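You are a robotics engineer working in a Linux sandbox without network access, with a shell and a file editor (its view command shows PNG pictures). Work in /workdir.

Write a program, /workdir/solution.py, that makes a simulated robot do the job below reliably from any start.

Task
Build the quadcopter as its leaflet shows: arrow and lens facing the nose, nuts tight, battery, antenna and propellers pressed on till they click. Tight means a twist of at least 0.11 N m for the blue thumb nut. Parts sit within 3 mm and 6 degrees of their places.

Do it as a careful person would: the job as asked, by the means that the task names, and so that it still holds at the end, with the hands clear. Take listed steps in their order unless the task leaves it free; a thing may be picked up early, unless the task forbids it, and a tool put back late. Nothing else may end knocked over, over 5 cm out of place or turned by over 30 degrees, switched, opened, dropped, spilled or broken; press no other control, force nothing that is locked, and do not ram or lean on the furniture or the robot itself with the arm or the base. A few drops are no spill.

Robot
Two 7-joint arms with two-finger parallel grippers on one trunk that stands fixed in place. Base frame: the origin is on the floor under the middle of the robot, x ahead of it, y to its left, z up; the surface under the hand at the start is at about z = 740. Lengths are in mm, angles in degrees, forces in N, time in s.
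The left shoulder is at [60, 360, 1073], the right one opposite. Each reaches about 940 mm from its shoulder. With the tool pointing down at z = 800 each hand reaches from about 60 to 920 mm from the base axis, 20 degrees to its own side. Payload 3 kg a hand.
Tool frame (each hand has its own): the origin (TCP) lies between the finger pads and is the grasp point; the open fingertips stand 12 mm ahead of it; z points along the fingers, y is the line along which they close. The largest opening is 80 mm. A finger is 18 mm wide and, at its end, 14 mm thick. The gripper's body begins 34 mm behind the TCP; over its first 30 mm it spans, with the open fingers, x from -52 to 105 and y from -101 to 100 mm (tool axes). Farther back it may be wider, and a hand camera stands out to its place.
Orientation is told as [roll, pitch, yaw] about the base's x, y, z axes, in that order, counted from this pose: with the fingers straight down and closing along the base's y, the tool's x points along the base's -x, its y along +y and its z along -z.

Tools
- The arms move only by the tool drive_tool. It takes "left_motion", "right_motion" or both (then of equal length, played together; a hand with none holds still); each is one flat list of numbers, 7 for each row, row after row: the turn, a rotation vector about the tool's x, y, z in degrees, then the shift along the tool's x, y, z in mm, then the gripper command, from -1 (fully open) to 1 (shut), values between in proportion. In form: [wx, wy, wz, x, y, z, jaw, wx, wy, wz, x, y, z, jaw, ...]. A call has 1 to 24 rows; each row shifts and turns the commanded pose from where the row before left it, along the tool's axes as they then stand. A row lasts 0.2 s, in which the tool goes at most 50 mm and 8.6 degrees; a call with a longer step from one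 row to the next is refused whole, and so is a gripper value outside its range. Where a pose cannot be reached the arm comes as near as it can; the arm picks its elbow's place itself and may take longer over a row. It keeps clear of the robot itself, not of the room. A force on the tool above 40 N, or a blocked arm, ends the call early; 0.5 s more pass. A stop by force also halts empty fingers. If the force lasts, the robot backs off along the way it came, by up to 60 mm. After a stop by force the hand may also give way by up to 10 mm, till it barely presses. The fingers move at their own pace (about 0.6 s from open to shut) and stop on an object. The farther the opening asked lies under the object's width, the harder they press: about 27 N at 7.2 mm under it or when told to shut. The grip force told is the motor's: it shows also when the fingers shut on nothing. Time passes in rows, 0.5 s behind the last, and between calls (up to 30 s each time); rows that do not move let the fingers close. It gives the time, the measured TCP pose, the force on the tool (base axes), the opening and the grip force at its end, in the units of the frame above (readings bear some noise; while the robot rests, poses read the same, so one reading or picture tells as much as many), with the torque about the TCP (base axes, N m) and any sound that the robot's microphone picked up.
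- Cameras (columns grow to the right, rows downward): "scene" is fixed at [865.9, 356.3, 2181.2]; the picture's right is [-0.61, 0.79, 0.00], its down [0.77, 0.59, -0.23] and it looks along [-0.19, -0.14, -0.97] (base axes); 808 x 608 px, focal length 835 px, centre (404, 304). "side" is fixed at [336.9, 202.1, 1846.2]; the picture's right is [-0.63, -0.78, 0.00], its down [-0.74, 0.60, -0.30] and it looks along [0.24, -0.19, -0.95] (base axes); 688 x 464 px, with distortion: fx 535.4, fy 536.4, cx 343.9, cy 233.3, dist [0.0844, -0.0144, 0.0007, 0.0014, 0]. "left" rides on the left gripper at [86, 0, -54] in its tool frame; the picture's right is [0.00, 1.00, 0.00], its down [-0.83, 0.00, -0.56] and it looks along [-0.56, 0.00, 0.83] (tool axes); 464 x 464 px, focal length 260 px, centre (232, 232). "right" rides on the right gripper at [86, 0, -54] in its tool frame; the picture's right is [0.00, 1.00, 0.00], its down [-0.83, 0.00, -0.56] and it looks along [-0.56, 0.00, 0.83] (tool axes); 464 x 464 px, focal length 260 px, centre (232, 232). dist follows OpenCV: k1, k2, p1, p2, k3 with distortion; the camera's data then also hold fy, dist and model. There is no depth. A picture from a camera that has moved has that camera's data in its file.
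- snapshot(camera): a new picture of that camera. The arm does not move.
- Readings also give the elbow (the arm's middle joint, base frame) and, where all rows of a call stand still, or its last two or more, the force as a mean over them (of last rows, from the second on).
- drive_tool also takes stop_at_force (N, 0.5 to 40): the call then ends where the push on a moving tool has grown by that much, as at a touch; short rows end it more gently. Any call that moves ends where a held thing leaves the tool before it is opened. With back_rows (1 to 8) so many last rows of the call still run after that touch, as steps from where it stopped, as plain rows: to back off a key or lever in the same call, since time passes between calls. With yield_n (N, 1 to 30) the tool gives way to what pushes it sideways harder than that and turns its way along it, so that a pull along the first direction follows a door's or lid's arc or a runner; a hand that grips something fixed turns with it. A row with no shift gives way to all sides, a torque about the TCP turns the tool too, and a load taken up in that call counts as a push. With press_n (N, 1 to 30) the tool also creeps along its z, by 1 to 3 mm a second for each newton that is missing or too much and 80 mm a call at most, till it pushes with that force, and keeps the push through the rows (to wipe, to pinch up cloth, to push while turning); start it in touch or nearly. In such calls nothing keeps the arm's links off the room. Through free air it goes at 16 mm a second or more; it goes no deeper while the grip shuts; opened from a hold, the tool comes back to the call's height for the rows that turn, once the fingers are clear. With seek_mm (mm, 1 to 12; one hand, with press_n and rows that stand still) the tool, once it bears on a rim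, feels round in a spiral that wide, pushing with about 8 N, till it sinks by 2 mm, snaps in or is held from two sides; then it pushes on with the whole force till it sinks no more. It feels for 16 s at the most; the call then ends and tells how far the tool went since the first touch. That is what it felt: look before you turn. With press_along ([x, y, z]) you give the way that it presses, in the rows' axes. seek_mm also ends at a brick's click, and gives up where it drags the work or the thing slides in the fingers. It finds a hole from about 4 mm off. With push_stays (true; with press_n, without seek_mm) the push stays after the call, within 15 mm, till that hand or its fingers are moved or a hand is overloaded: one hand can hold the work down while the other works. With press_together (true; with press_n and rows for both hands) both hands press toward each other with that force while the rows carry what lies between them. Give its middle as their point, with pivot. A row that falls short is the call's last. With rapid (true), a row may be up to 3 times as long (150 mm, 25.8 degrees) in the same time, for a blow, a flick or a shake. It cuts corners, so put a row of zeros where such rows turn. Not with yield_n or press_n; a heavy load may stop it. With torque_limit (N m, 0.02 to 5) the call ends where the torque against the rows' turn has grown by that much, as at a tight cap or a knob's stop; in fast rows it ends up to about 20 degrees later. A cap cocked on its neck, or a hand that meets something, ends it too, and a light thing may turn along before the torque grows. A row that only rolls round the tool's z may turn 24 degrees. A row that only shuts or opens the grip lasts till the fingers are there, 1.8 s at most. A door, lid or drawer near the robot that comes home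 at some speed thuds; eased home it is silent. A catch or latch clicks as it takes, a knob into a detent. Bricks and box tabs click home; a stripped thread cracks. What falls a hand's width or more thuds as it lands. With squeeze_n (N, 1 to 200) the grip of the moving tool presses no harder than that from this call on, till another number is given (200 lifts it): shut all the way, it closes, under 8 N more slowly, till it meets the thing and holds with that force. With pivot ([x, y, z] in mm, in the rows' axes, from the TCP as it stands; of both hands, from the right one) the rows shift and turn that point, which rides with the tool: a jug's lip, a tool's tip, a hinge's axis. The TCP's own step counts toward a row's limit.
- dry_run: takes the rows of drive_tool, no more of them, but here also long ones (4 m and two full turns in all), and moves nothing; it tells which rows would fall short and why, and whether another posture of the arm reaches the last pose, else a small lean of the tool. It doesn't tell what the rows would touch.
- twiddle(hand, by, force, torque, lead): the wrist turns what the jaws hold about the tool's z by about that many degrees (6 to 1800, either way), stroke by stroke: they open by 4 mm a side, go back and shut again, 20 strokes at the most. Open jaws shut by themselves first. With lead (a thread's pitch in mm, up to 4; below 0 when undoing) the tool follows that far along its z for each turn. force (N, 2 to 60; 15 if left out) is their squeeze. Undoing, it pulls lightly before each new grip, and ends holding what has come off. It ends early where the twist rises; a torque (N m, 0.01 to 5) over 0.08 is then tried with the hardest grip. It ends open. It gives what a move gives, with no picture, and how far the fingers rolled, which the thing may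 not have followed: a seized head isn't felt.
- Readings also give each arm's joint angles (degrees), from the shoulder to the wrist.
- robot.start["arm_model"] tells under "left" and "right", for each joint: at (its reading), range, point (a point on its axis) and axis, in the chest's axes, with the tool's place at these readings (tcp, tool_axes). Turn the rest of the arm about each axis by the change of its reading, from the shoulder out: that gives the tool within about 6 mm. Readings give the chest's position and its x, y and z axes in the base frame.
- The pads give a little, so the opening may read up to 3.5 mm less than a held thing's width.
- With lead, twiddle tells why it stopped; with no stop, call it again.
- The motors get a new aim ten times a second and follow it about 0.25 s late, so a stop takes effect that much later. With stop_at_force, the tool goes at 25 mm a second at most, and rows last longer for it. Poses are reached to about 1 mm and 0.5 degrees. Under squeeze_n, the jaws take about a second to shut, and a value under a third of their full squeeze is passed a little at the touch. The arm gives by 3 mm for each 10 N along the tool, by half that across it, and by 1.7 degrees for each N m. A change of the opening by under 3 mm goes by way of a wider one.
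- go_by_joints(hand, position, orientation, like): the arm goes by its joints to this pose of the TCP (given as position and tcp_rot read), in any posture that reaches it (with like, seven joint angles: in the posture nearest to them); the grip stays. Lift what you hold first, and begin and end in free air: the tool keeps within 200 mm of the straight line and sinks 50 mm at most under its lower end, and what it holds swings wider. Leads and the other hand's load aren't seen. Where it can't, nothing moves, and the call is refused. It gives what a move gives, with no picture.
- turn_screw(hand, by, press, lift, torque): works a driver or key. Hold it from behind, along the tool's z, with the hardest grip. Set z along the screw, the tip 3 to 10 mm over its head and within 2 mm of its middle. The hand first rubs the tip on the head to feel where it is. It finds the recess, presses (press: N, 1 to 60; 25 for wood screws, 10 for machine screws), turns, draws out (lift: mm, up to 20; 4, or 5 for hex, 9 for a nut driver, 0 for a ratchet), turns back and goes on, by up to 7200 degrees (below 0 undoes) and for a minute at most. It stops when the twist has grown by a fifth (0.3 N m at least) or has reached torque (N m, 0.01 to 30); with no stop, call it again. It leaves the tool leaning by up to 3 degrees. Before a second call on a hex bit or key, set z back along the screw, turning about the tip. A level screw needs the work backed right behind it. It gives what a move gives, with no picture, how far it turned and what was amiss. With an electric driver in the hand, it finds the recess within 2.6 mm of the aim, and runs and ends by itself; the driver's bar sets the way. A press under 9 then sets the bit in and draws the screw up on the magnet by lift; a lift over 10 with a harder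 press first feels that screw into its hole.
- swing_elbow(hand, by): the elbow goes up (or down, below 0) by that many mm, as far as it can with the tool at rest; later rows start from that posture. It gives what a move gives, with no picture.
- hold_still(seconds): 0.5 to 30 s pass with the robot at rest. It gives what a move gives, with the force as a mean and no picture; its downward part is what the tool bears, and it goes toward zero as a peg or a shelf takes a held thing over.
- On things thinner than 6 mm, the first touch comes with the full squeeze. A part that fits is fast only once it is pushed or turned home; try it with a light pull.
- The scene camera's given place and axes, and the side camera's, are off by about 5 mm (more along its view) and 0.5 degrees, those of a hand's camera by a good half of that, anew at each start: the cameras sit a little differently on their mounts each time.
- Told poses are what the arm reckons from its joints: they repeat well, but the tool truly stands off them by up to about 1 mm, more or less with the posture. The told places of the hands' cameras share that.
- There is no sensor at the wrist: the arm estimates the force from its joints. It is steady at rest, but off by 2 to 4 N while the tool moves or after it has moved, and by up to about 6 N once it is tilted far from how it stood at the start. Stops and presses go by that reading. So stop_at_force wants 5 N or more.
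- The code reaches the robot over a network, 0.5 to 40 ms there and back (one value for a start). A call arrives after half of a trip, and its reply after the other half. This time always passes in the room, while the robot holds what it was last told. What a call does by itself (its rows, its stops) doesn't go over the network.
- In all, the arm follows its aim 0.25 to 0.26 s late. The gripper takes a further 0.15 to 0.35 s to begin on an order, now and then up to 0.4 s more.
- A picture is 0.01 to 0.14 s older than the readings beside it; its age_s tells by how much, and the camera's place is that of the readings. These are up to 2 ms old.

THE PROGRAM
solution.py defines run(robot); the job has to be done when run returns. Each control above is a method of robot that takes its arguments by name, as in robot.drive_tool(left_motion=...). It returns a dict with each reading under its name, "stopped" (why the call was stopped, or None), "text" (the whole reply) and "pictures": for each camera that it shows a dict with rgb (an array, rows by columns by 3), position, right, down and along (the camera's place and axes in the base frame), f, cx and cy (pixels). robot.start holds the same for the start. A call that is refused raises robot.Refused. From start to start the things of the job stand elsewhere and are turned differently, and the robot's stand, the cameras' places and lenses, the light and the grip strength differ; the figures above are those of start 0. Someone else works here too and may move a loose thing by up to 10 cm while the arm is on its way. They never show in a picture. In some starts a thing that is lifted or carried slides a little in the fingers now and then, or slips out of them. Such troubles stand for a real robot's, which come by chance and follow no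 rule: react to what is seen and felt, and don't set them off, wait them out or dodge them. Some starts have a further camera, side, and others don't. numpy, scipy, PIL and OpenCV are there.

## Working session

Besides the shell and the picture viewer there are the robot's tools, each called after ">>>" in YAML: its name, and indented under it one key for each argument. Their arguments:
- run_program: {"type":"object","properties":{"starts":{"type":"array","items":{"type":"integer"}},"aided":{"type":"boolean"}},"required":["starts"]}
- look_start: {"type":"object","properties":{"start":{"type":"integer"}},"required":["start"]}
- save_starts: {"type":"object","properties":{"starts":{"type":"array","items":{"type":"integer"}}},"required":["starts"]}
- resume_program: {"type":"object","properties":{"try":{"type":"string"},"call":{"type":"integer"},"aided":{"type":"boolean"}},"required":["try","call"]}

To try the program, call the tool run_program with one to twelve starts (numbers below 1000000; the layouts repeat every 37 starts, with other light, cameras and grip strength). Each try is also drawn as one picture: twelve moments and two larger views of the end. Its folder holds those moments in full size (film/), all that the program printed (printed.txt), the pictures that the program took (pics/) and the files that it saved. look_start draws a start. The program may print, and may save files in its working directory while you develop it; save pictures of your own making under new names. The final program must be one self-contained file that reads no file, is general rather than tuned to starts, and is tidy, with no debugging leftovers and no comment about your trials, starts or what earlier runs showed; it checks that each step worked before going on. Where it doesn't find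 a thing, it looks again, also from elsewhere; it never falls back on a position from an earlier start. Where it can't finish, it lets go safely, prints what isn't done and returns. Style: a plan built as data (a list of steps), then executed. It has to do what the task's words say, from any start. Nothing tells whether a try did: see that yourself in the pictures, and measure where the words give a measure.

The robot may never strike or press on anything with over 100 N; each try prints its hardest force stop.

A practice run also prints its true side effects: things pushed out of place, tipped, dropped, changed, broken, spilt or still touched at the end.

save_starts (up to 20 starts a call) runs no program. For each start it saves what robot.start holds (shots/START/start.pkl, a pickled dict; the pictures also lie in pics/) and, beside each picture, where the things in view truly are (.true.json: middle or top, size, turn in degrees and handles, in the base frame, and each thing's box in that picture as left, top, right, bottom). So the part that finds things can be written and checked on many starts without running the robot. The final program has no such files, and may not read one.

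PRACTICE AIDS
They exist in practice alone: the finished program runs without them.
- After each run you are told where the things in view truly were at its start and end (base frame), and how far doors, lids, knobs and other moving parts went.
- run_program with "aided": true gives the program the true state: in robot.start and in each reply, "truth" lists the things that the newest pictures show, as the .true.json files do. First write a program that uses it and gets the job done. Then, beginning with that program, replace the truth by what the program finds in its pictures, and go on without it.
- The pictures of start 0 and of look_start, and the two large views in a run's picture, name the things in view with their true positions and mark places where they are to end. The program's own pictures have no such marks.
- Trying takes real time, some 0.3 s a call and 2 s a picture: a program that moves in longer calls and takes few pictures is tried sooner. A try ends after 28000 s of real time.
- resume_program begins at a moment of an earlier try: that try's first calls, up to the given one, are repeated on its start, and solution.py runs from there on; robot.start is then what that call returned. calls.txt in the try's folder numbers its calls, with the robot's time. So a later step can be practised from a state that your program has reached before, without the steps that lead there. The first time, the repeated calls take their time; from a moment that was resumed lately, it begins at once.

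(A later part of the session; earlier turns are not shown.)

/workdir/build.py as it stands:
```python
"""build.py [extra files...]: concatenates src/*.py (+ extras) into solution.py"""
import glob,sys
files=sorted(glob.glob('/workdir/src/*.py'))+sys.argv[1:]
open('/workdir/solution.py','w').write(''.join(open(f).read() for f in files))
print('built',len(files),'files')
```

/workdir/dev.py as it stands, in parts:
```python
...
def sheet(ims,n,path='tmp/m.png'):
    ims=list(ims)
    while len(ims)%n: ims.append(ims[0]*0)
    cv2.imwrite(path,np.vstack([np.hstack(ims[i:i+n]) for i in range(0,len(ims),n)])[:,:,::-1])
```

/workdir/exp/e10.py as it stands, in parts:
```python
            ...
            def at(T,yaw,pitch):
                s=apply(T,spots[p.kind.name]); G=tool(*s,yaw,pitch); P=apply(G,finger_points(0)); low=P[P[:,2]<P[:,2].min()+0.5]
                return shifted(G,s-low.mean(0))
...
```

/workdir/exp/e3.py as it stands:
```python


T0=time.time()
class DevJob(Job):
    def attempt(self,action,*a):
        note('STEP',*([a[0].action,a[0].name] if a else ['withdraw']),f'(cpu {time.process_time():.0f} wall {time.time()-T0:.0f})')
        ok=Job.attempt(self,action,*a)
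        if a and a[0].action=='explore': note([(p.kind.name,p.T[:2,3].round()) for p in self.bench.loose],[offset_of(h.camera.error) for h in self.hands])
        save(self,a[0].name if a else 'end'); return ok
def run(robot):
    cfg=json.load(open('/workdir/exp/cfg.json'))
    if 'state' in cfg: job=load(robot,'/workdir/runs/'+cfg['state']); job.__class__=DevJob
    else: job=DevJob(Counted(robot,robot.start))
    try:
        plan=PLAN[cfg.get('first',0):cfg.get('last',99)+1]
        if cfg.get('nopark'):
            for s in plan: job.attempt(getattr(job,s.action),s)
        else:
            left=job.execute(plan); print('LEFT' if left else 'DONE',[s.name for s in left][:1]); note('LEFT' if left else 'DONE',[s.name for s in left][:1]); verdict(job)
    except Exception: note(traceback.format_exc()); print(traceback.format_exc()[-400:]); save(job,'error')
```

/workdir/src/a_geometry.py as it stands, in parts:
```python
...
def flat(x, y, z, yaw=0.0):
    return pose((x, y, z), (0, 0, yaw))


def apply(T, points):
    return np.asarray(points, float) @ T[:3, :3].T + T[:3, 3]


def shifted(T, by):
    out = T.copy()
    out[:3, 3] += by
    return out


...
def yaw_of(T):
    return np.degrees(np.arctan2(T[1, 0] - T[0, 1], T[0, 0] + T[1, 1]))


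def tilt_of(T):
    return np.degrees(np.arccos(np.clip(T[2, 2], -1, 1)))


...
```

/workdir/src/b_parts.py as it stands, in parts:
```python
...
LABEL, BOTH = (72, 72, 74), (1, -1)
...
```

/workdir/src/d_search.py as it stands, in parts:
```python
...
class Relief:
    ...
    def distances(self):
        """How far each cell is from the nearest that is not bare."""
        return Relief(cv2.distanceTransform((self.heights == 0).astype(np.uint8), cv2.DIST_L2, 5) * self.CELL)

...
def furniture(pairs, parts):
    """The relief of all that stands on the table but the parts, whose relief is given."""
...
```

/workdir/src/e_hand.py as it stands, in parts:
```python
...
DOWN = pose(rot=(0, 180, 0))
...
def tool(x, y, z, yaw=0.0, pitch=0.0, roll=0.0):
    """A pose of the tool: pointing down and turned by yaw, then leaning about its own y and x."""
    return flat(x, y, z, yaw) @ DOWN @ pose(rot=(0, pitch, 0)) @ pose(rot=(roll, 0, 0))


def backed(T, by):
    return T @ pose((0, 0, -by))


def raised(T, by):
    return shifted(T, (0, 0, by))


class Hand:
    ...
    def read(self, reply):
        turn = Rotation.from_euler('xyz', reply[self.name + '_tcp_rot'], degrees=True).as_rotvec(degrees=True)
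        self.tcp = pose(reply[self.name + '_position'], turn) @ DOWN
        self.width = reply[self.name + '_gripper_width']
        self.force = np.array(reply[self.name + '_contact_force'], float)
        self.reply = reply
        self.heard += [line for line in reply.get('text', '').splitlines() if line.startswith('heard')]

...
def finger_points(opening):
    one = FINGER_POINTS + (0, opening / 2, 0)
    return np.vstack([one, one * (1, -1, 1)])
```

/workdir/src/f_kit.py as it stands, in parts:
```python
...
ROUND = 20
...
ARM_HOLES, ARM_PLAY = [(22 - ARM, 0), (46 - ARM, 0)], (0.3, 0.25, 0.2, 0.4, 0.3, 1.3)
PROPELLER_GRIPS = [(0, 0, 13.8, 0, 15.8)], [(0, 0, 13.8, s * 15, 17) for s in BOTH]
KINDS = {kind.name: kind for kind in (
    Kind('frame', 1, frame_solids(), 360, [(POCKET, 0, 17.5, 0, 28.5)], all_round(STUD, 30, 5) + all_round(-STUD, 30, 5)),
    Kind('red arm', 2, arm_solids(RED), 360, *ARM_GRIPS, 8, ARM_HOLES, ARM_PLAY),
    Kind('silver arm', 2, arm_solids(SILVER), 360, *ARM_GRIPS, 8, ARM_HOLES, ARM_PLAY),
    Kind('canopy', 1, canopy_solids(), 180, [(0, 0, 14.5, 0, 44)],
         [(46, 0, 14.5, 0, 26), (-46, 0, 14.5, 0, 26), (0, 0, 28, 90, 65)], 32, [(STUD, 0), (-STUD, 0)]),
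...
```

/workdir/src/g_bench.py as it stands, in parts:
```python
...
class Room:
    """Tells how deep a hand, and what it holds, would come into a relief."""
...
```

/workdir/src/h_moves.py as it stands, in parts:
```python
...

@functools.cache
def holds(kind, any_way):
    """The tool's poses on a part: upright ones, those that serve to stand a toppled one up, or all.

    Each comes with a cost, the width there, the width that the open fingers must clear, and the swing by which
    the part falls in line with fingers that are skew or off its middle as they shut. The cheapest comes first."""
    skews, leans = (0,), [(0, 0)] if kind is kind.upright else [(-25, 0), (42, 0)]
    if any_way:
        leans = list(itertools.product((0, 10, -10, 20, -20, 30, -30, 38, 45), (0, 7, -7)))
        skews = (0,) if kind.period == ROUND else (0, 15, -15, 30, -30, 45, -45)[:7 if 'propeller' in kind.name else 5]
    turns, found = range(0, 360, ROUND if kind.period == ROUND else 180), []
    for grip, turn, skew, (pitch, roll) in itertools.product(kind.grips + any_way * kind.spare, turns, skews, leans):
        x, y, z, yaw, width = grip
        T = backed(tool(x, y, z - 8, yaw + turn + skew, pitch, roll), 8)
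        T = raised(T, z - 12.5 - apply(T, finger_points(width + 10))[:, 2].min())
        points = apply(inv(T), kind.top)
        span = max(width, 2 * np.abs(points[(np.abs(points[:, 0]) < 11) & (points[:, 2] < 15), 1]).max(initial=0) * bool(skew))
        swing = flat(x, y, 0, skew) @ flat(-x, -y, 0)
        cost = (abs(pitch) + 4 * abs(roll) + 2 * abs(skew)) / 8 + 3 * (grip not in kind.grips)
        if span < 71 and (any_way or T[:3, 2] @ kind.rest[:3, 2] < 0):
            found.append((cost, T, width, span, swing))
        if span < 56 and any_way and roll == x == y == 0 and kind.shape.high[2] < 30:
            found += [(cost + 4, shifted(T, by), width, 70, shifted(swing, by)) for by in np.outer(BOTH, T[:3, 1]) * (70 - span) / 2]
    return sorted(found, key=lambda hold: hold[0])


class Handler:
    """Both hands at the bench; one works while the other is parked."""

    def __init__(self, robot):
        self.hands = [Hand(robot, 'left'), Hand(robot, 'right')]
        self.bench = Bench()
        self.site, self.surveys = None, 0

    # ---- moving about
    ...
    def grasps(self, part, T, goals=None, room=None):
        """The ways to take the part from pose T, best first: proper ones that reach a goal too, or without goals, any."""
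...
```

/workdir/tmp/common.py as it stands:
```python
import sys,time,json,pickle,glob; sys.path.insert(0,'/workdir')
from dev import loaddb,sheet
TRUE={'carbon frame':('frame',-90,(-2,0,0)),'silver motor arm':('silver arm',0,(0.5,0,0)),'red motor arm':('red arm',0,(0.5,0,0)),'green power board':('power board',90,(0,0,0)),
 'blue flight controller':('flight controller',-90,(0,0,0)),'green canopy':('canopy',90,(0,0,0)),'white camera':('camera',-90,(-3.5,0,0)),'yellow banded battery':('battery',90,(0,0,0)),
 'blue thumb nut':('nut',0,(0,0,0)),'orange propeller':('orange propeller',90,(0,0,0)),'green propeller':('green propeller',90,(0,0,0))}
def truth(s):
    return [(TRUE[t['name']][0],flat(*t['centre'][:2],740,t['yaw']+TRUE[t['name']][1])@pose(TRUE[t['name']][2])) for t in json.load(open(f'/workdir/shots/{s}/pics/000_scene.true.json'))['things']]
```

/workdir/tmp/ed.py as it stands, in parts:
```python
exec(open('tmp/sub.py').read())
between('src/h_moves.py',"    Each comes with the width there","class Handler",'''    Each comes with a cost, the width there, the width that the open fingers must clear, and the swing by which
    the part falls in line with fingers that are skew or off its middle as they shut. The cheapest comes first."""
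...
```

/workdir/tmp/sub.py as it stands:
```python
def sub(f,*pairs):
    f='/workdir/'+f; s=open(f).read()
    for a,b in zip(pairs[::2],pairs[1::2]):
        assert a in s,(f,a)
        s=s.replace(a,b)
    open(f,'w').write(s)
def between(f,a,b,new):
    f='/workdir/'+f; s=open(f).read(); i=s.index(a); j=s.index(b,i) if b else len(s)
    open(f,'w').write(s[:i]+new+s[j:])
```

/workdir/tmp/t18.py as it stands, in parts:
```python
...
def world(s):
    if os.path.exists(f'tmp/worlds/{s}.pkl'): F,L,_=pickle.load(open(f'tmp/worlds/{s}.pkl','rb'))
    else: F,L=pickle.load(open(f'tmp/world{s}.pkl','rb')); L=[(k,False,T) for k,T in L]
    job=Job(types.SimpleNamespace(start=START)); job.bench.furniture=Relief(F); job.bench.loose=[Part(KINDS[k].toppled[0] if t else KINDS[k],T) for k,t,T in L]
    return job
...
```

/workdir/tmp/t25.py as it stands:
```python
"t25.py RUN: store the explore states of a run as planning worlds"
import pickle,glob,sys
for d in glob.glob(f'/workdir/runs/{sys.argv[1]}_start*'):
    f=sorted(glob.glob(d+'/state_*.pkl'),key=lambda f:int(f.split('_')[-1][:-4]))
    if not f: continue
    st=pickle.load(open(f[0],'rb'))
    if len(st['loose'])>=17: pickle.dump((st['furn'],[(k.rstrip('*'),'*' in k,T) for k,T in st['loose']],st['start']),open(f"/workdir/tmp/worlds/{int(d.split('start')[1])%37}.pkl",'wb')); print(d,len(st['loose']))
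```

```bash
cd /workdir; for s in 3 4; do grep -v "search\|sight" runs/034_start$s/log.txt | cut -c1-200; done
```

```text
[39 51s] SAVED explore
[39 51s] FOUND 17
[43 80s] down canopy 30 [ 0.3 -0.94 -1.31 0.08 0. -0.14] [ 1.3 -0.1 3.9] True
[44 83s] dragged [-34.23 49.91 2.18] [ 4.4 -1.9 3.7] None
[47 85s] RESULT canopy 30 True 44.73 5.61
[52 99s] down power board 0 [-0.28 -0.02 0.77 -0. 0. -0.02] [-0.5 0.6 5.3] False
[53 102s] dragged [-60.43 0.18 -2.37] [3.1 0.2 0.8] None
[56 104s] RESULT power board 0 False 45.00 0.00
[62 117s] down battery 45 [ 49.8 41.48 -171.02 -46.75 -16.15 65.9 ] [ 0.4 0.5 -1. ] False
[63 120s] dragged [-95.72 5.27 176.65] [ 0.3 0.6 -1.4] None
[66 123s] RESULT battery 45 True 0.55 0.05
[70 132s] down orange propeller 15 [ 0.34 1.1 -0.88 -0.1 -0. 0. ] [ 3. 1.5 -0.8] True
[71 135s] dragged [-52.26 27.25 1.24] [ 0.9 0.3 -1.5] None
[74 137s] RESULT orange propeller 15 True -0.07 -0.03
[79 150s] down orange propeller 30 [ 0.53 0.21 -1.72 0.21 0.1 -0.01] [ 1. -1.1 1.2] True
[80 152s] dragged [-35.79 47.6 1.25] [ 1. -2.3 -0.2] None
[83 155s] RESULT orange propeller 30 True 0.46 -0.02
[83 155s] skip green propeller
[88 169s] down green propeller 45 [-0.74 0.02 1.85 0.18 0. -0.28] [ 2.8 0.6 -1. ] False
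[89 172s] dragged [-58.49 13.15 -1.93] [ 3. -1.2 -2.6] None
[92 174s] RESULT green propeller 45 True -17.09 3.92
[99 197s] down flight controller 15 [ 0.02 -0.13 0.09 -0.3 -0.1 0.01] [1.6 0.4 0.5] True
[100 200s] dragged [-59.45 2.63 0.01] [ 2.4 -0.2 0.3] None
[103 202s] RESULT flight controller 15 True 1.36 -0.06
[103 202s] END 36.38 216.82
[39 51s] SAVED explore
[39 51s] FOUND 17
[39 51s] skip canopy
[39 51s] skip power board
[45 86s] down battery 45 [ 1.79 -0.08 -2.45 -0.05 -0.1 0.15] [0.1 0. 2.3] True
[46 89s] dragged [-54.57 -23.1 3.8 ] [ 0. -0.1 1.4] None
[49 92s] RESULT battery 45 True 0.02 0.05
[53 101s] down orange propeller 15 [ 0.62 0.61 -0.23 -0.06 -0.2 0.22] [-0.8 0.7 1.8] True
[54 104s] dragged [-59.65 -1.01 -0.12] [0.1 0.3 1.1] None
[57 106s] RESULT orange propeller 15 True 0.12 0.10
[57 106s] skip orange propeller
[57 106s] skip green propeller
[61 115s] down green propeller 45 [ 1.44 -0.37 -1.33 0.12 -0.2 -0.02] [-0.9 -0.2 1. ] True
[62 118s] dragged [-36.01 -47.92 1.95] [-1.7 0.2 1.6] None
[65 120s] RESULT green propeller 45 True 0.94 0.14
[72 142s] down flight controller 15 [ 1.01 0.32 -0.6 0.08 0.3 0.06] [-0.4 -0.1 0.7] True
[73 145s] dragged [-56.32 17.65 0.74] [ 0. -0.9 0.1] None
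[76 147s] RESULT flight controller 15 True 0.81 -0.05
[76 147s] END 31.44 154.43
```

```bash
cd /workdir; echo '{"last":0,"nopark":1}' > exp/cfg.json; python build.py exp/dev.py exp/e3.py; python tmp/t25.py 030; ls tmp/worlds
```

```text
built 11 files
/workdir/runs/030_start21 17
/workdir/runs/030_start25 17
/workdir/runs/030_start10 17
/workdir/runs/030_start11 17
/workdir/runs/030_start14 17
/workdir/runs/030_start12 17
1.pkl
10.pkl
11.pkl
12.pkl
13.pkl
14.pkl
15.pkl
16.pkl
2.pkl
21.pkl
25.pkl
3.pkl
5.pkl
6.pkl
8.pkl
9.pkl
```

>>> run_program:
  starts: [17,18,19,20,22,23]
  aided: true

```text
start 17: the program ran to its end; ended at 52 s after 39 calls; force stops 0; side effects: none; picture: runs/035_start17/film.png
truly, at the start (base frame, mm): carbon frame middle [666.0, 133.0, 766.0], turned -95.0 degrees; red motor arm middle [447.0, 138.0, 760.0], turned 63.0 degrees; silver motor arm middle [519.0, 362.0, 760.0], turned 0.0 degrees; red motor arm middle [585.0, 454.0, 760.0], turned 39.0 degrees; silver motor arm middle [541.0, 291.0, 760.0], turned 4.0 degrees; green power board middle [712.0, 233.0, 748.0], turned -83.0 degrees; blue flight controller middle [702.0, 441.0, 744.0], turned -13.0 degrees; white camera middle [644.0, -162.0, 754.0], turned -179.0 degrees; green canopy middle [689.0, 358.0, 750.0], turned -93.0 degrees; orange propeller middle [687.0, -70.0, 745.0], turned 91.0 degrees; green propeller middle [561.0, -221.0, 745.0], turned 109.0 degrees; orange propeller middle [392.0, -91.0, 745.0], turned 69.0 degrees; green propeller middle [365.0, -208.0, 745.0], turned 47.0 degrees; blue thumb nut middle [603.0, -132.0, 746.0], turned -46.0 degrees; blue thumb nut middle [850.0, -230.0, 746.0], turned 10.0 degrees; yellow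 banded battery middle [562.0, -12.0, 753.0], turned -124.0 degrees
truly, at the end (base frame, mm): carbon frame middle [666.0, 133.0, 766.0], turned -95.0 degrees; red motor arm middle [447.0, 138.0, 760.0], turned 63.0 degrees; silver motor arm middle [519.0, 362.0, 760.0], turned 0.0 degrees; red motor arm middle [585.0, 454.0, 760.0], turned 39.0 degrees; silver motor arm middle [541.0, 291.0, 760.0], turned 4.0 degrees; green power board middle [712.0, 233.0, 748.0], turned -83.0 degrees; blue flight controller middle [702.0, 441.0, 744.0], turned -13.0 degrees; white camera middle [644.0, -162.0, 754.0], turned -179.0 degrees; green canopy middle [689.0, 358.0, 750.0], turned -93.0 degrees; orange propeller middle [687.0, -70.0, 745.0], turned 91.0 degrees; green propeller middle [561.0, -221.0, 745.0], turned 109.0 degrees; orange propeller middle [392.0, -91.0, 745.0], turned 69.0 degrees; green propeller middle [365.0, -208.0, 745.0], turned 47.0 degrees; blue thumb nut middle [603.0, -132.0, 746.0], turned -46.0 degrees; blue thumb nut middle [850.0, -230.0, 746.0], turned 10.0 degrees; yellow banded battery middle [562.0, -12.0, 753.0], turned -124.0 degrees

start 18: the program ran to its end; ended at 51 s after 39 calls; force stops 0; side effects: none; picture: runs/035_start18/film.png
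truly, at the start (base frame, mm): carbon frame middle [626.0, 32.0, 766.0], turned -90.0 degrees; red motor arm middle [426.0, 395.0, 760.0], turned 63.0 degrees; silver motor arm middle [684.0, 319.0, 760.0], turned 39.0 degrees; red motor arm middle [613.0, 462.0, 760.0], turned 177.0 degrees; silver motor arm middle [537.0, 194.0, 760.0], turned -21.0 degrees; green power board middle [710.0, 192.0, 748.0], turned 132.0 degrees; blue flight controller middle [718.0, 436.0, 744.0], turned -106.0 degrees; white camera middle [492.0, -271.0, 754.0], turned -63.0 degrees; green canopy middle [931.0, 365.0, 750.0], turned 153.0 degrees; orange propeller middle [448.0, 76.0, 745.0], turned -12.0 degrees; green propeller middle [587.0, -90.0, 745.0], turned -138.0 degrees; orange propeller middle [707.0, -130.0, 745.0], turned 115.0 degrees; green propeller middle [402.0, -166.0, 745.0], turned 86.0 degrees; blue thumb nut middle [688.0, 105.0, 746.0], turned 57.0 degrees; blue thumb nut middle [550.0, -268.0, 746.0], turned -12.0 degrees; yellow banded battery middle [476.0, -32.0, 753.0], turned 2.0 degrees
truly, at the end (base frame, mm): carbon frame middle [626.0, 32.0, 766.0], turned -90.0 degrees; red motor arm middle [426.0, 395.0, 760.0], turned 63.0 degrees; silver motor arm middle [684.0, 319.0, 760.0], turned 39.0 degrees; red motor arm middle [613.0, 462.0, 760.0], turned 177.0 degrees; silver motor arm middle [537.0, 194.0, 760.0], turned -21.0 degrees; green power board middle [710.0, 192.0, 748.0], turned 132.0 degrees; blue flight controller middle [718.0, 436.0, 744.0], turned -106.0 degrees; white camera middle [492.0, -271.0, 754.0], turned -63.0 degrees; green canopy middle [931.0, 365.0, 750.0], turned 153.0 degrees; orange propeller middle [448.0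, 76.0, 745.0], turned -12.0 degrees; green propeller middle [587.0, -90.0, 745.0], turned -138.0 degrees; orange propeller middle [707.0, -130.0, 745.0], turned 115.0 degrees; green propeller middle [402.0, -166.0, 745.0], turned 86.0 degrees; blue thumb nut middle [688.0, 105.0, 746.0], turned 57.0 degrees; blue thumb nut middle [550.0, -268.0, 746.0], turned -12.0 degrees; yellow banded battery middle [476.0, -32.0, 753.0], turned 2.0 degrees

start 19: the program ran to its end; ended at 51 s after 39 calls; force stops 0; side effects: none; picture: runs/035_start19/film.png
truly, at the start (base frame, mm): carbon frame middle [720.0, 8.0, 766.0], turned -11.0 degrees; red motor arm middle [541.0, -30.0, 760.0], turned 53.0 degrees; silver motor arm middle [528.0, 242.0, 760.0], turned -2.0 degrees; red motor arm middle [580.0, 342.0, 760.0], turned 52.0 degrees; silver motor arm middle [554.0, 453.0, 760.0], turned 23.0 degrees; green power board middle [742.0, 177.0, 748.0], turned 168.0 degrees; blue flight controller middle [769.0, 466.0, 744.0], turned 23.0 degrees; white camera middle [571.0, -167.0, 754.0], turned -175.0 degrees; green canopy middle [766.0, 322.0, 750.0], turned 65.0 degrees; orange propeller middle [457.0, -164.0, 745.0], turned -72.0 degrees; green propeller middle [445.0, 73.0, 745.0], turned 83.0 degrees; orange propeller middle [854.0, -303.0, 745.0], turned 175.0 degrees; green propeller middle [447.0, -377.0, 745.0], turned -176.0 degrees; blue thumb nut middle [739.0, -279.0, 746.0], turned 106.0 degrees; blue thumb nut middle [530.0, -225.0, 746.0], turned -39.0 degrees; yellow banded battery middle [649.0, -120.0, 753.0], turned -90.0 degrees
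truly, at the end (base frame, mm): carbon frame middle [720.0, 8.0, 766.0], turned -11.0 degrees; red motor arm middle [541.0, -30.0, 760.0], turned 53.0 degrees; silver motor arm middle [528.0, 242.0, 760.0], turned -2.0 degrees; red motor arm middle [580.0, 342.0, 760.0], turned 52.0 degrees; silver motor arm middle [554.0, 453.0, 760.0], turned 23.0 degrees; green power board middle [742.0, 177.0, 748.0], turned 168.0 degrees; blue flight controller middle [769.0, 466.0, 744.0], turned 23.0 degrees; white camera middle [571.0, -167.0, 754.0], turned -175.0 degrees; green canopy middle [766.0, 322.0, 750.0], turned 65.0 degrees; orange propeller middle [457.0, -164.0, 745.0], turned -72.0 degrees; green propeller middle [445.0, 73.0, 745.0], turned 83.0 degrees; orange propeller middle [854.0, -303.0, 745.0], turned 175.0 degrees; green propeller middle [447.0, -377.0, 745.0], turned -176.0 degrees; blue thumb nut middle [739.0, -279.0, 746.0], turned 106.0 degrees; blue thumb nut middle [530.0, -225.0, 746.0], turned -39.0 degrees; yellow banded battery middle [649.0, -120.0, 753.0], turned -90.0 degrees

start 20: the program ran to its end; ended at 52 s after 39 calls; force stops 0; side effects: none; picture: runs/035_start20/film.png
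truly, at the start (base frame, mm): carbon frame middle [700.0, 64.0, 766.0], turned -86.0 degrees; red motor arm middle [531.0, 183.0, 760.0], turned 86.0 degrees; silver motor arm middle [577.0, 291.0, 760.0], turned -4.0 degrees; red motor arm middle [546.0, 364.0, 760.0], turned -169.0 degrees; silver motor arm middle [876.0, 328.0, 760.0], turned -86.0 degrees; green power board middle [761.0, 183.0, 748.0], turned -87.0 degrees; blue flight controller middle [747.0, 425.0, 744.0], turned -53.0 degrees; white camera middle [706.0, -49.0, 754.0], turned 70.0 degrees; green canopy middle [730.0, 282.0, 750.0], turned -114.0 degrees; orange propeller middle [642.0, -164.0, 745.0], turned -166.0 degrees; green propeller middle [623.0, -309.0, 745.0], turned 87.0 degrees; orange propeller middle [516.0, -50.0, 745.0], turned -103.0 degrees; green propeller middle [483.0, -408.0, 745.0], turned -137.0 degrees; blue thumb nut middle [718.0, -427.0, 746.0], turned -78.0 degrees; blue thumb nut middle [774.0, -37.0, 746.0], turned -179.0 degrees; yellow banded battery middle [837.0, -379.0, 753.0], turned -9.0 degrees
truly, at the end (base frame, mm): carbon frame middle [700.0, 64.0, 766.0], turned -86.0 degrees; red motor arm middle [531.0, 183.0, 760.0], turned 86.0 degrees; silver motor arm middle [577.0, 291.0, 760.0], turned -4.0 degrees; red motor arm middle [546.0, 364.0, 760.0], turned -169.0 degrees; silver motor arm middle [876.0, 328.0, 760.0], turned -86.0 degrees; green power board middle [761.0, 183.0, 748.0], turned -87.0 degrees; blue flight controller middle [747.0, 425.0, 744.0], turned -53.0 degrees; white camera middle [706.0, -49.0, 754.0], turned 70.0 degrees; green canopy middle [730.0, 282.0, 750.0], turned -114.0 degrees; orange propeller middle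 [642.0, -164.0, 745.0], turned -166.0 degrees; green propeller middle [623.0, -309.0, 745.0], turned 87.0 degrees; orange propeller middle [516.0, -50.0, 745.0], turned -103.0 degrees; green propeller middle [483.0, -408.0, 745.0], turned -137.0 degrees; blue thumb nut middle [718.0, -427.0, 746.0], turned -78.0 degrees; blue thumb nut middle [774.0, -37.0, 746.0], turned -179.0 degrees; yellow banded battery middle [837.0, -379.0, 753.0], turned -9.0 degrees

start 22: the program ran to its end; ended at 52 s after 39 calls; force stops 0; side effects: none; picture: runs/035_start22/film.png
truly, at the start (base frame, mm): carbon frame middle [676.0, 89.0, 766.0], turned -86.0 degrees; red motor arm middle [529.0, 158.0, 760.0], turned 85.0 degrees; silver motor arm middle [805.0, 149.0, 760.0], turned 80.0 degrees; red motor arm middle [545.0, 453.0, 760.0], turned -10.0 degrees; silver motor arm middle [877.0, 385.0, 760.0], turned 172.0 degrees; green power board middle [685.0, 341.0, 748.0], turned -93.0 degrees; blue flight controller middle [615.0, 216.0, 744.0], turned -167.0 degrees; white camera middle [794.0, 7.0, 754.0], turned 77.0 degrees; green canopy middle [723.0, 536.0, 750.0], turned 110.0 degrees; orange propeller middle [619.0, -117.0, 745.0], turned -4.0 degrees; green propeller middle [803.0, -152.0, 745.0], turned -86.0 degrees; orange propeller middle [445.0, -93.0, 745.0], turned 93.0 degrees; green propeller middle [853.0, -322.0, 745.0], turned 96.0 degrees; blue thumb nut middle [565.0, -16.0, 746.0], turned -91.0 degrees; blue thumb nut middle [677.0, 11.0, 746.0], turned -79.0 degrees; yellow banded battery middle [738.0, -62.0, 753.0], turned -27.0 degrees
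truly, at the end (base frame, mm): carbon frame middle [676.0, 89.0, 766.0], turned -86.0 degrees; red motor arm middle [529.0, 158.0, 760.0], turned 85.0 degrees; silver motor arm middle [805.0, 149.0, 760.0], turned 80.0 degrees; red motor arm middle [545.0, 453.0, 760.0], turned -10.0 degrees; silver motor arm middle [877.0, 385.0, 760.0], turned 172.0 degrees; green power board middle [685.0, 341.0, 748.0], turned -93.0 degrees; blue flight controller middle [615.0, 216.0, 744.0], turned -167.0 degrees; white camera middle [794.0, 7.0, 754.0], turned 77.0 degrees; green canopy middle [723.0, 536.0, 750.0], turned 110.0 degrees; orange propeller middle [619.0, -117.0, 745.0], turned -4.0 degrees; green propeller middle [803.0, -152.0, 745.0], turned -86.0 degrees; orange propeller middle [445.0, -93.0, 745.0], turned 93.0 degrees; green propeller middle [853.0, -322.0, 745.0], turned 96.0 degrees; blue thumb nut middle [565.0, -16.0, 746.0], turned -91.0 degrees; blue thumb nut middle [677.0, 11.0, 746.0], turned -79.0 degrees; yellow banded battery middle [738.0, -62.0, 753.0], turned -27.0 degrees

start 23: the program ran to its end; ended at 52 s after 39 calls; force stops 0; side effects: none; picture: runs/035_start23/film.png
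truly, at the start (base frame, mm): carbon frame middle [452.0, 115.0, 766.0], turned -59.0 degrees; red motor arm middle [581.0, 273.0, 760.0], turned -174.0 degrees; silver motor arm middle [625.0, 427.0, 760.0], turned -31.0 degrees; red motor arm middle [438.0, 271.0, 760.0], turned 170.0 degrees; silver motor arm middle [850.0, 371.0, 760.0], turned -92.0 degrees; green power board middle [639.0, 166.0, 748.0], turned 97.0 degrees; blue flight controller middle [634.0, 561.0, 744.0], turned -154.0 degrees; white camera middle [623.0, -207.0, 754.0], turned -117.0 degrees; green canopy middle [769.0, 537.0, 750.0], turned 117.0 degrees; orange propeller middle [341.0, -234.0, 745.0], turned 52.0 degrees; green propeller middle [843.0, -266.0, 745.0], turned 162.0 degrees; orange propeller middle [606.0, -64.0, 745.0], turned -26.0 degrees; green propeller middle [485.0, -288.0, 745.0], turned 120.0 degrees; blue thumb nut middle [487.0, -376.0, 746.0], turned 114.0 degrees; blue thumb nut middle [513.0, -132.0, 746.0], turned 100.0 degrees; yellow banded battery middle [686.0, 59.0, 753.0], turned 97.0 degrees
truly, at the end (base frame, mm): carbon frame middle [452.0, 115.0, 766.0], turned -59.0 degrees; red motor arm middle [581.0, 273.0, 760.0], turned -174.0 degrees; silver motor arm middle [625.0, 427.0, 760.0], turned -31.0 degrees; red motor arm middle [438.0, 271.0, 760.0], turned 170.0 degrees; silver motor arm middle [850.0, 371.0, 760.0], turned -92.0 degrees; green power board middle [639.0, 166.0, 748.0], turned 97.0 degrees; blue flight controller middle [634.0, 561.0, 744.0], turned -154.0 degrees; white camera middle [623.0, -207.0, 754.0], turned -117.0 degrees; green canopy middle [769.0, 537.0, 750.0], turned 117.0 degrees; orange propeller middle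 [341.0, -234.0, 745.0], turned 52.0 degrees; green propeller middle [843.0, -266.0, 745.0], turned 162.0 degrees; orange propeller middle [606.0, -64.0, 745.0], turned -26.0 degrees; green propeller middle [485.0, -288.0, 745.0], turned 120.0 degrees; blue thumb nut middle [487.0, -376.0, 746.0], turned 114.0 degrees; blue thumb nut middle [513.0, -132.0, 746.0], turned 100.0 degrees; yellow banded battery middle [686.0, 59.0, 753.0], turned 97.0 degrees
```

```bash
cd /workdir; python tmp/t25.py 035; python tmp/t25.py 034;  python tmp/t25.py 033 | tail -2; python - <<'E'
exec(open('/workdir/tmp/lib.py').read())
# bite of each hold
for kind in KINDS.values():
    H=holds(kind,True); out=collections.defaultdict(list)
    for cost,T,width,span,swing in H:
        if span==70 and not np.allclose(swing[:2,3],0) and abs(yaw_of(swing))<1: continue
        best=0
        for sink in (1,2,3,4,5,6):
            p=apply(inv(T)@swing,kind.top-(0,0,sink)); p=p[(abs(p[:,0])<9)&(p[:,2]<12.5)&(abs(p[:,0])+p[:,2]<18)]
            if len(p) and np.ptp(p[:,1])>width-4.5: best=sink
        G=T@DOWN; roll=round(np.degrees(np.arcsin(abs(T[2,1]))))
        out[(width,round(T[2,3]/100),'roll' if roll>2 else '')].append(best)
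    print(kind.name,{k:(min(v),max(v)) for k,v in out.items()})
E
```

```text
/workdir/runs/035_start22 17
/workdir/runs/035_start17 17
/workdir/runs/035_start23 17
/workdir/runs/035_start20 17
/workdir/runs/035_start19 17
/workdir/runs/035_start18 17
/workdir/runs/034_start3 17
/workdir/runs/034_start4 17
/workdir/runs/033_start2 17
/workdir/runs/033_start3 17
frame {(28.5, 0, ''): (6, 6), (5, 0, ''): (0, 6), (28.5, 0, 'roll'): (1, 3), (5, 0, 'roll'): (0, 6)}
red arm {(14.5, 0, ''): (6, 6), (16, 0, ''): (6, 6), (28, 0, ''): (6, 6), (14.5, 0, 'roll'): (6, 6), (16, 0, 'roll'): (6, 6), (28, 0, 'roll'): (6, 6)}
silver arm {(14.5, 0, ''): (6, 6), (16, 0, ''): (6, 6), (28, 0, ''): (6, 6), (14.5, 0, 'roll'): (6, 6), (16, 0, 'roll'): (6, 6), (28, 0, 'roll'): (6, 6)}
canopy {(44, 0, ''): (6, 6), (26, 0, ''): (6, 6), (65, 0, ''): (4, 4), (44, 0, 'roll'): (5, 6), (26, 0, 'roll'): (6, 6), (65, 0, 'roll'): (0, 0)}
power board {(52.8, 0, ''): (6, 6), (24.8, 0, ''): (6, 6), (27.2, 0, ''): (6, 6), (52.8, 0, 'roll'): (0, 1), (24.8, 0, 'roll'): (1, 3), (27.2, 0, 'roll'): (1, 2)}
battery {(30, 0, ''): (6, 6), (58, 0, ''): (6, 6), (30, 0, 'roll'): (6, 6), (58, 0, 'roll'): (6, 6)}
orange propeller {(15.8, 0, ''): (6, 6), (17, 0, ''): (6, 6), (15.8, 0, 'roll'): (4, 5), (17, 0, 'roll'): (3, 5)}
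green propeller {(15.8, 0, ''): (6, 6), (17, 0, ''): (6, 6), (15.8, 0, 'roll'): (4, 5), (17, 0, 'roll'): (3, 5)}
flight controller {(34.3, 0, ''): (6, 6), (34.3, 0, 'roll'): (0, 2)}
antenna {(11.8, 0, ''): (0, 6), (15.7, 0, ''): (6, 6), (11.8, 0, 'roll'): (0, 6), (15.7, 1, 'roll'): (6, 6)}
nut {(18.3, 0, ''): (5, 6), (18.3, 0, 'roll'): (1, 6)}
camera {(21.7, 0, ''): (6, 6), (29, 0, ''): (6, 6), (21.7, 0, 'roll'): (6, 6), (29, 0, 'roll'): (6, 6)}
```

```bash
cd /workdir; python - <<'E'
exec(open('/workdir/tmp/sub.py').read())
sub('src/h_moves.py',"""        if span < 71 and (any_way or T[:3, 2] @ kind.rest[:3, 2] < 0):
""","""        across, along, deep = np.abs(apply(inv(T) @ swing, kind.top - (0, 0, 2.9)).T) * 1
        if span < 71 and (any_way or T[:3, 2] @ kind.rest[:3, 2] < 0):
""") if 0 else None
between('src/h_moves.py',"@functools.cache\ndef holds","class Handler:",'''def bites(kind, T, width):
    """Whether both pads come well down the part's sides with the tool at pose T on it."""
    x, y, z = apply(inv(T), kind.top - (0, 0, 3)).T
    between = y[(np.abs(x) < 9) & (z < np.minimum(12.5, 18 - np.abs(x)))]
    return len(between) > 0 and np.ptp(between) > width - 4.5


@functools.cache
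def holds(kind, any_way):
    """The tool's poses on a part: upright ones, those that serve to stand a toppled one up, or all.

    Each comes with a cost, the width there, the width that the open fingers must clear, and the swing by which
    the part falls in line with fingers that are skew or off its middle as they shut. The cheapest comes first."""
    skews, leans = (0,), [(0, 0)] if kind is kind.upright else [(-25, 0), (42, 0)]
    if any_way:
        leans = list(itertools.product((0, 10, -10, 20, -20, 30, -30, 38, 45), (0, 7, -7)))
        skews = (0,) if kind.period == ROUND else (0, 15, -15, 30, -30, 45, -45)[:7 if 'propeller' in kind.name else 5]
    turns, found = range(0, 360, ROUND if kind.period == ROUND else 180), []
    for grip, turn, skew, (pitch, roll) in itertools.product(kind.grips + any_way * kind.spare, turns, skews, leans):
        x, y, z, yaw, width = grip
        T = backed(tool(x, y, z - 8, yaw + turn + skew, pitch, roll), 8)
        T = raised(T, z - 12.5 - apply(T, finger_points(width + 10))[:, 2].min())
        points = apply(inv(T), kind.top)
        span = max(width, 2 * np.abs(points[(np.abs(points[:, 0]) < 11) & (points[:, 2] < 15), 1]).max(initial=0) * bool(skew))
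        swing = flat(x, y, 0, skew) @ flat(-x, -y, 0)
        cost = (abs(pitch) + 4 * abs(roll) + 2 * abs(skew)) / 8 + 3 * (grip not in kind.grips)
        if roll and not bites(kind, inv(swing) @ T, width):
            continue
        if span < 71 and (any_way or T[:3, 2] @ kind.rest[:3, 2] < 0):
            found.append((cost, T, width, span, swing))
        if span < 56 and any_way and roll == x == y == 0 and kind.shape.high[2] < 30:
            found += [(cost + 4, shifted(T, by), width, 70, shifted(swing, by)) for by in np.outer(BOTH, T[:3, 1]) * (70 - span) / 2]
    return sorted(found, key=lambda hold: hold[0])


''')
sub('src/f_kit.py',"PROPELLER_GRIPS = [(0, 0, 13.8, 0, 15.8)], [(0, 0, 13.8, s * 15, 17) for s in BOTH]","PROPELLER_GRIPS = [(0, 0, 13.8, 0, 15.8)], []")
E
cat > tmp/t34.py <<'E'
import sys; A=sys.argv[1:]; sys.argv=sys.argv[:1]
exec(open('/workdir/tmp/t18.py').read())
rows=[]
for w in A:
    job=world(w); room=Room(job.bench.furniture,[]); near=job.bench.furniture.distances()
    for p in job.bench.loose:
        if p.T[0,3]<700 and near.at(p.T[None,:3,3])[0]>170 : continue
        per=p.kind.period; res=[]
        for yaw in ([0] if per==ROUND else range(0,per,15 if per==180 else 30)):
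            T=p.T@flat(0,0,0,yaw)
            if job.bench.furniture.at(apply(T,p.kind.top)).any(): continue
            g=job.grasps(p,T,room=room); g=g[0] if g else None
            res.append((g.cost,yaw_of(g.swing),tilt_of(T@g.on_part@DOWN)) if g else (999,0,0))
            rows.append((w,p.kind.name,T,*res[-1]))
        if res and max(r[0] for r in res)>15: print(w,p.kind.name,p.T[:2,3].round(),' '.join('%d%s'%(min(c,99),'s'*int(abs(s)/14)) for c,s,t in res),flush=True)
pickle.dump(rows,open(f'/workdir/tmp/rows{A[0]}.pkl','wb'))
E
(python tmp/t34.py 0 1 2 3 4 5 6 7 8 9 10 11 12 > tmp/o1.txt 2>&1 &  python tmp/t34.py 13 14 15 16 17 18 19 20 21 22 23 25 > tmp/o2.txt 2>&1; wait); cat tmp/o1.txt tmp/o2.txt
```

```text
1 orange propeller [ 899. -268.] 8 7 6 6 7 10 14s 17ss 23sss 20sss 15s 12
3 green propeller [ 812. -271.] 14s 9 6 5 16ss 20ss
4 silver arm [932. 278.] 8 12 99ss 14 7 8 16s 17 10 9 7 8
4 canopy [859. 404.] 99ss 34ss 17ss 10 7 8 10 33ss 12 10
4 orange propeller [ 846. -487.] 39sss 33ss 29s 15s 11 15s
5 silver arm [923. 309.] 8 19 21ss 8 9 20ss 99ss 13 8 7 8 8
5 orange propeller [ 782. -166.] 16ss 19sss 15ss 11s 7 4 2 2 2 6s 8 11s
6 green propeller [781. -65.] 23sss 18ss 13s 13s 17ss
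6 antenna [ 869. -255.] 14s 10 7 9 14s 14s 14ss 5 3 6 15ss 14s
7 canopy [898. 198.] 13 10 12 22ss 18s 11 7 7 7 11 15s 19ss
7 flight controller [689. 373.] 5 8 16ss 8 11 13ss 5 8 16ss 8 11 13ss
8 orange propeller [ 911. -351.] 10 14s 18ss 23sss 99sss 99sss 28sss 19ss 14s 11 10 8
10 orange propeller [ 627. -333.] 17ss 13s 5 7 11s 16ss
11 flight controller [914. 428.] 14 16s 11 17 13s 8 14 16s 11 17 13s 8
11 camera [ 919. -177.] 31ss 24 32ss 28ss 20 28ss 32ss 24 31ss 28ss 20 28ss
14 orange propeller [ 610. -398.] 8s 12ss 15sss 11ss 8s 4 3 4
14 green propeller [ 934. -244.] 32sss 26sss 22ss 19s 15 19s 22ss 26sss 30sss 99 99sss 99sss
14 flight controller [920. 336.] 17s 12 19ss 14s 9 16ss 17s 12 19ss 14s 9 16ss
16 battery [ 884. -337.] 14s 18ss 22ss 21ss 17s 13 17s 21ss 22ss 17ss 14s 10
16 flight controller [899. 197.] 57s 57s 99ss 54s 54s 99ss 57s 57s 99ss 54s 54s 99ss
18 canopy [933. 364.] 17 47 99 40ss 23ss 12 8 10 17ss 25ss 99ss 99ss
21 orange propeller [ 911. -319.] 99ss 81sss 86ss 82s 99sss 99sss 99sss
25 battery [ 934. -316.] 63ss 95ss 60ss 24s 21 24s 60ss 92ss 63ss 59s 55 59s
```

```bash
cd /workdir; python tmp/t26.py 21 911 -319 14 934 -244 8 911 -351 18 933 364; cp tmp/sheet.png tmp/s2.png;  python tmp/t26.py 25 934 -316 16 899 197 11 919 -177 4 846 -487; python -c "
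import cv2,numpy as np
cv2.imwrite('tmp/sheet.png',cv2.resize(np.vstack([cv2.imread('tmp/s2.png'),cv2.imread('tmp/sheet.png')]),None,fx=0.8,fy=0.8,interpolation=cv2.INTER_AREA))"
```

```text
[(321, 45, 30), (323, 45, 30), (323, 45, 30), (325, 45, 30), (336, 30, 45), (338, 30, 45)]
[(33, 45, 45), (33, 45, 45), (96, 45, 45), (98, 45, 45), (98, 45, 45), (100, 45, 45)]
[(11, 31, 0), (12, 30, -15), (12, 38, -15), (13, 31, 0), (13, 31, 0), (13, 30, -15)]
[(18, 45, 0), (20, 45, 0), (20, 38, 0), (22, 38, 0), (1936, 39, -30), (1938, 39, -30)]
[(63, 45, -30), (65, 45, -30), (92, 45, -15), (94, 45, -15), (134, 39, -15), (136, 39, -15)]
[(57, 30, 15), (59, 30, 15), (166, 45, 30), (198, 45, 30), (210, 38, 30), (211, 38, 30)]
[(31, 45, 30), (33, 45, 30), (47, 45, 30), (49, 45, 30), (91, 38, 30), (93, 38, 30)]
[(39, 7, 45), (41, 7, 45), (44, 0, 45), (48, 0, 45), (53, 12, -30), (53, 12, -30)]
```

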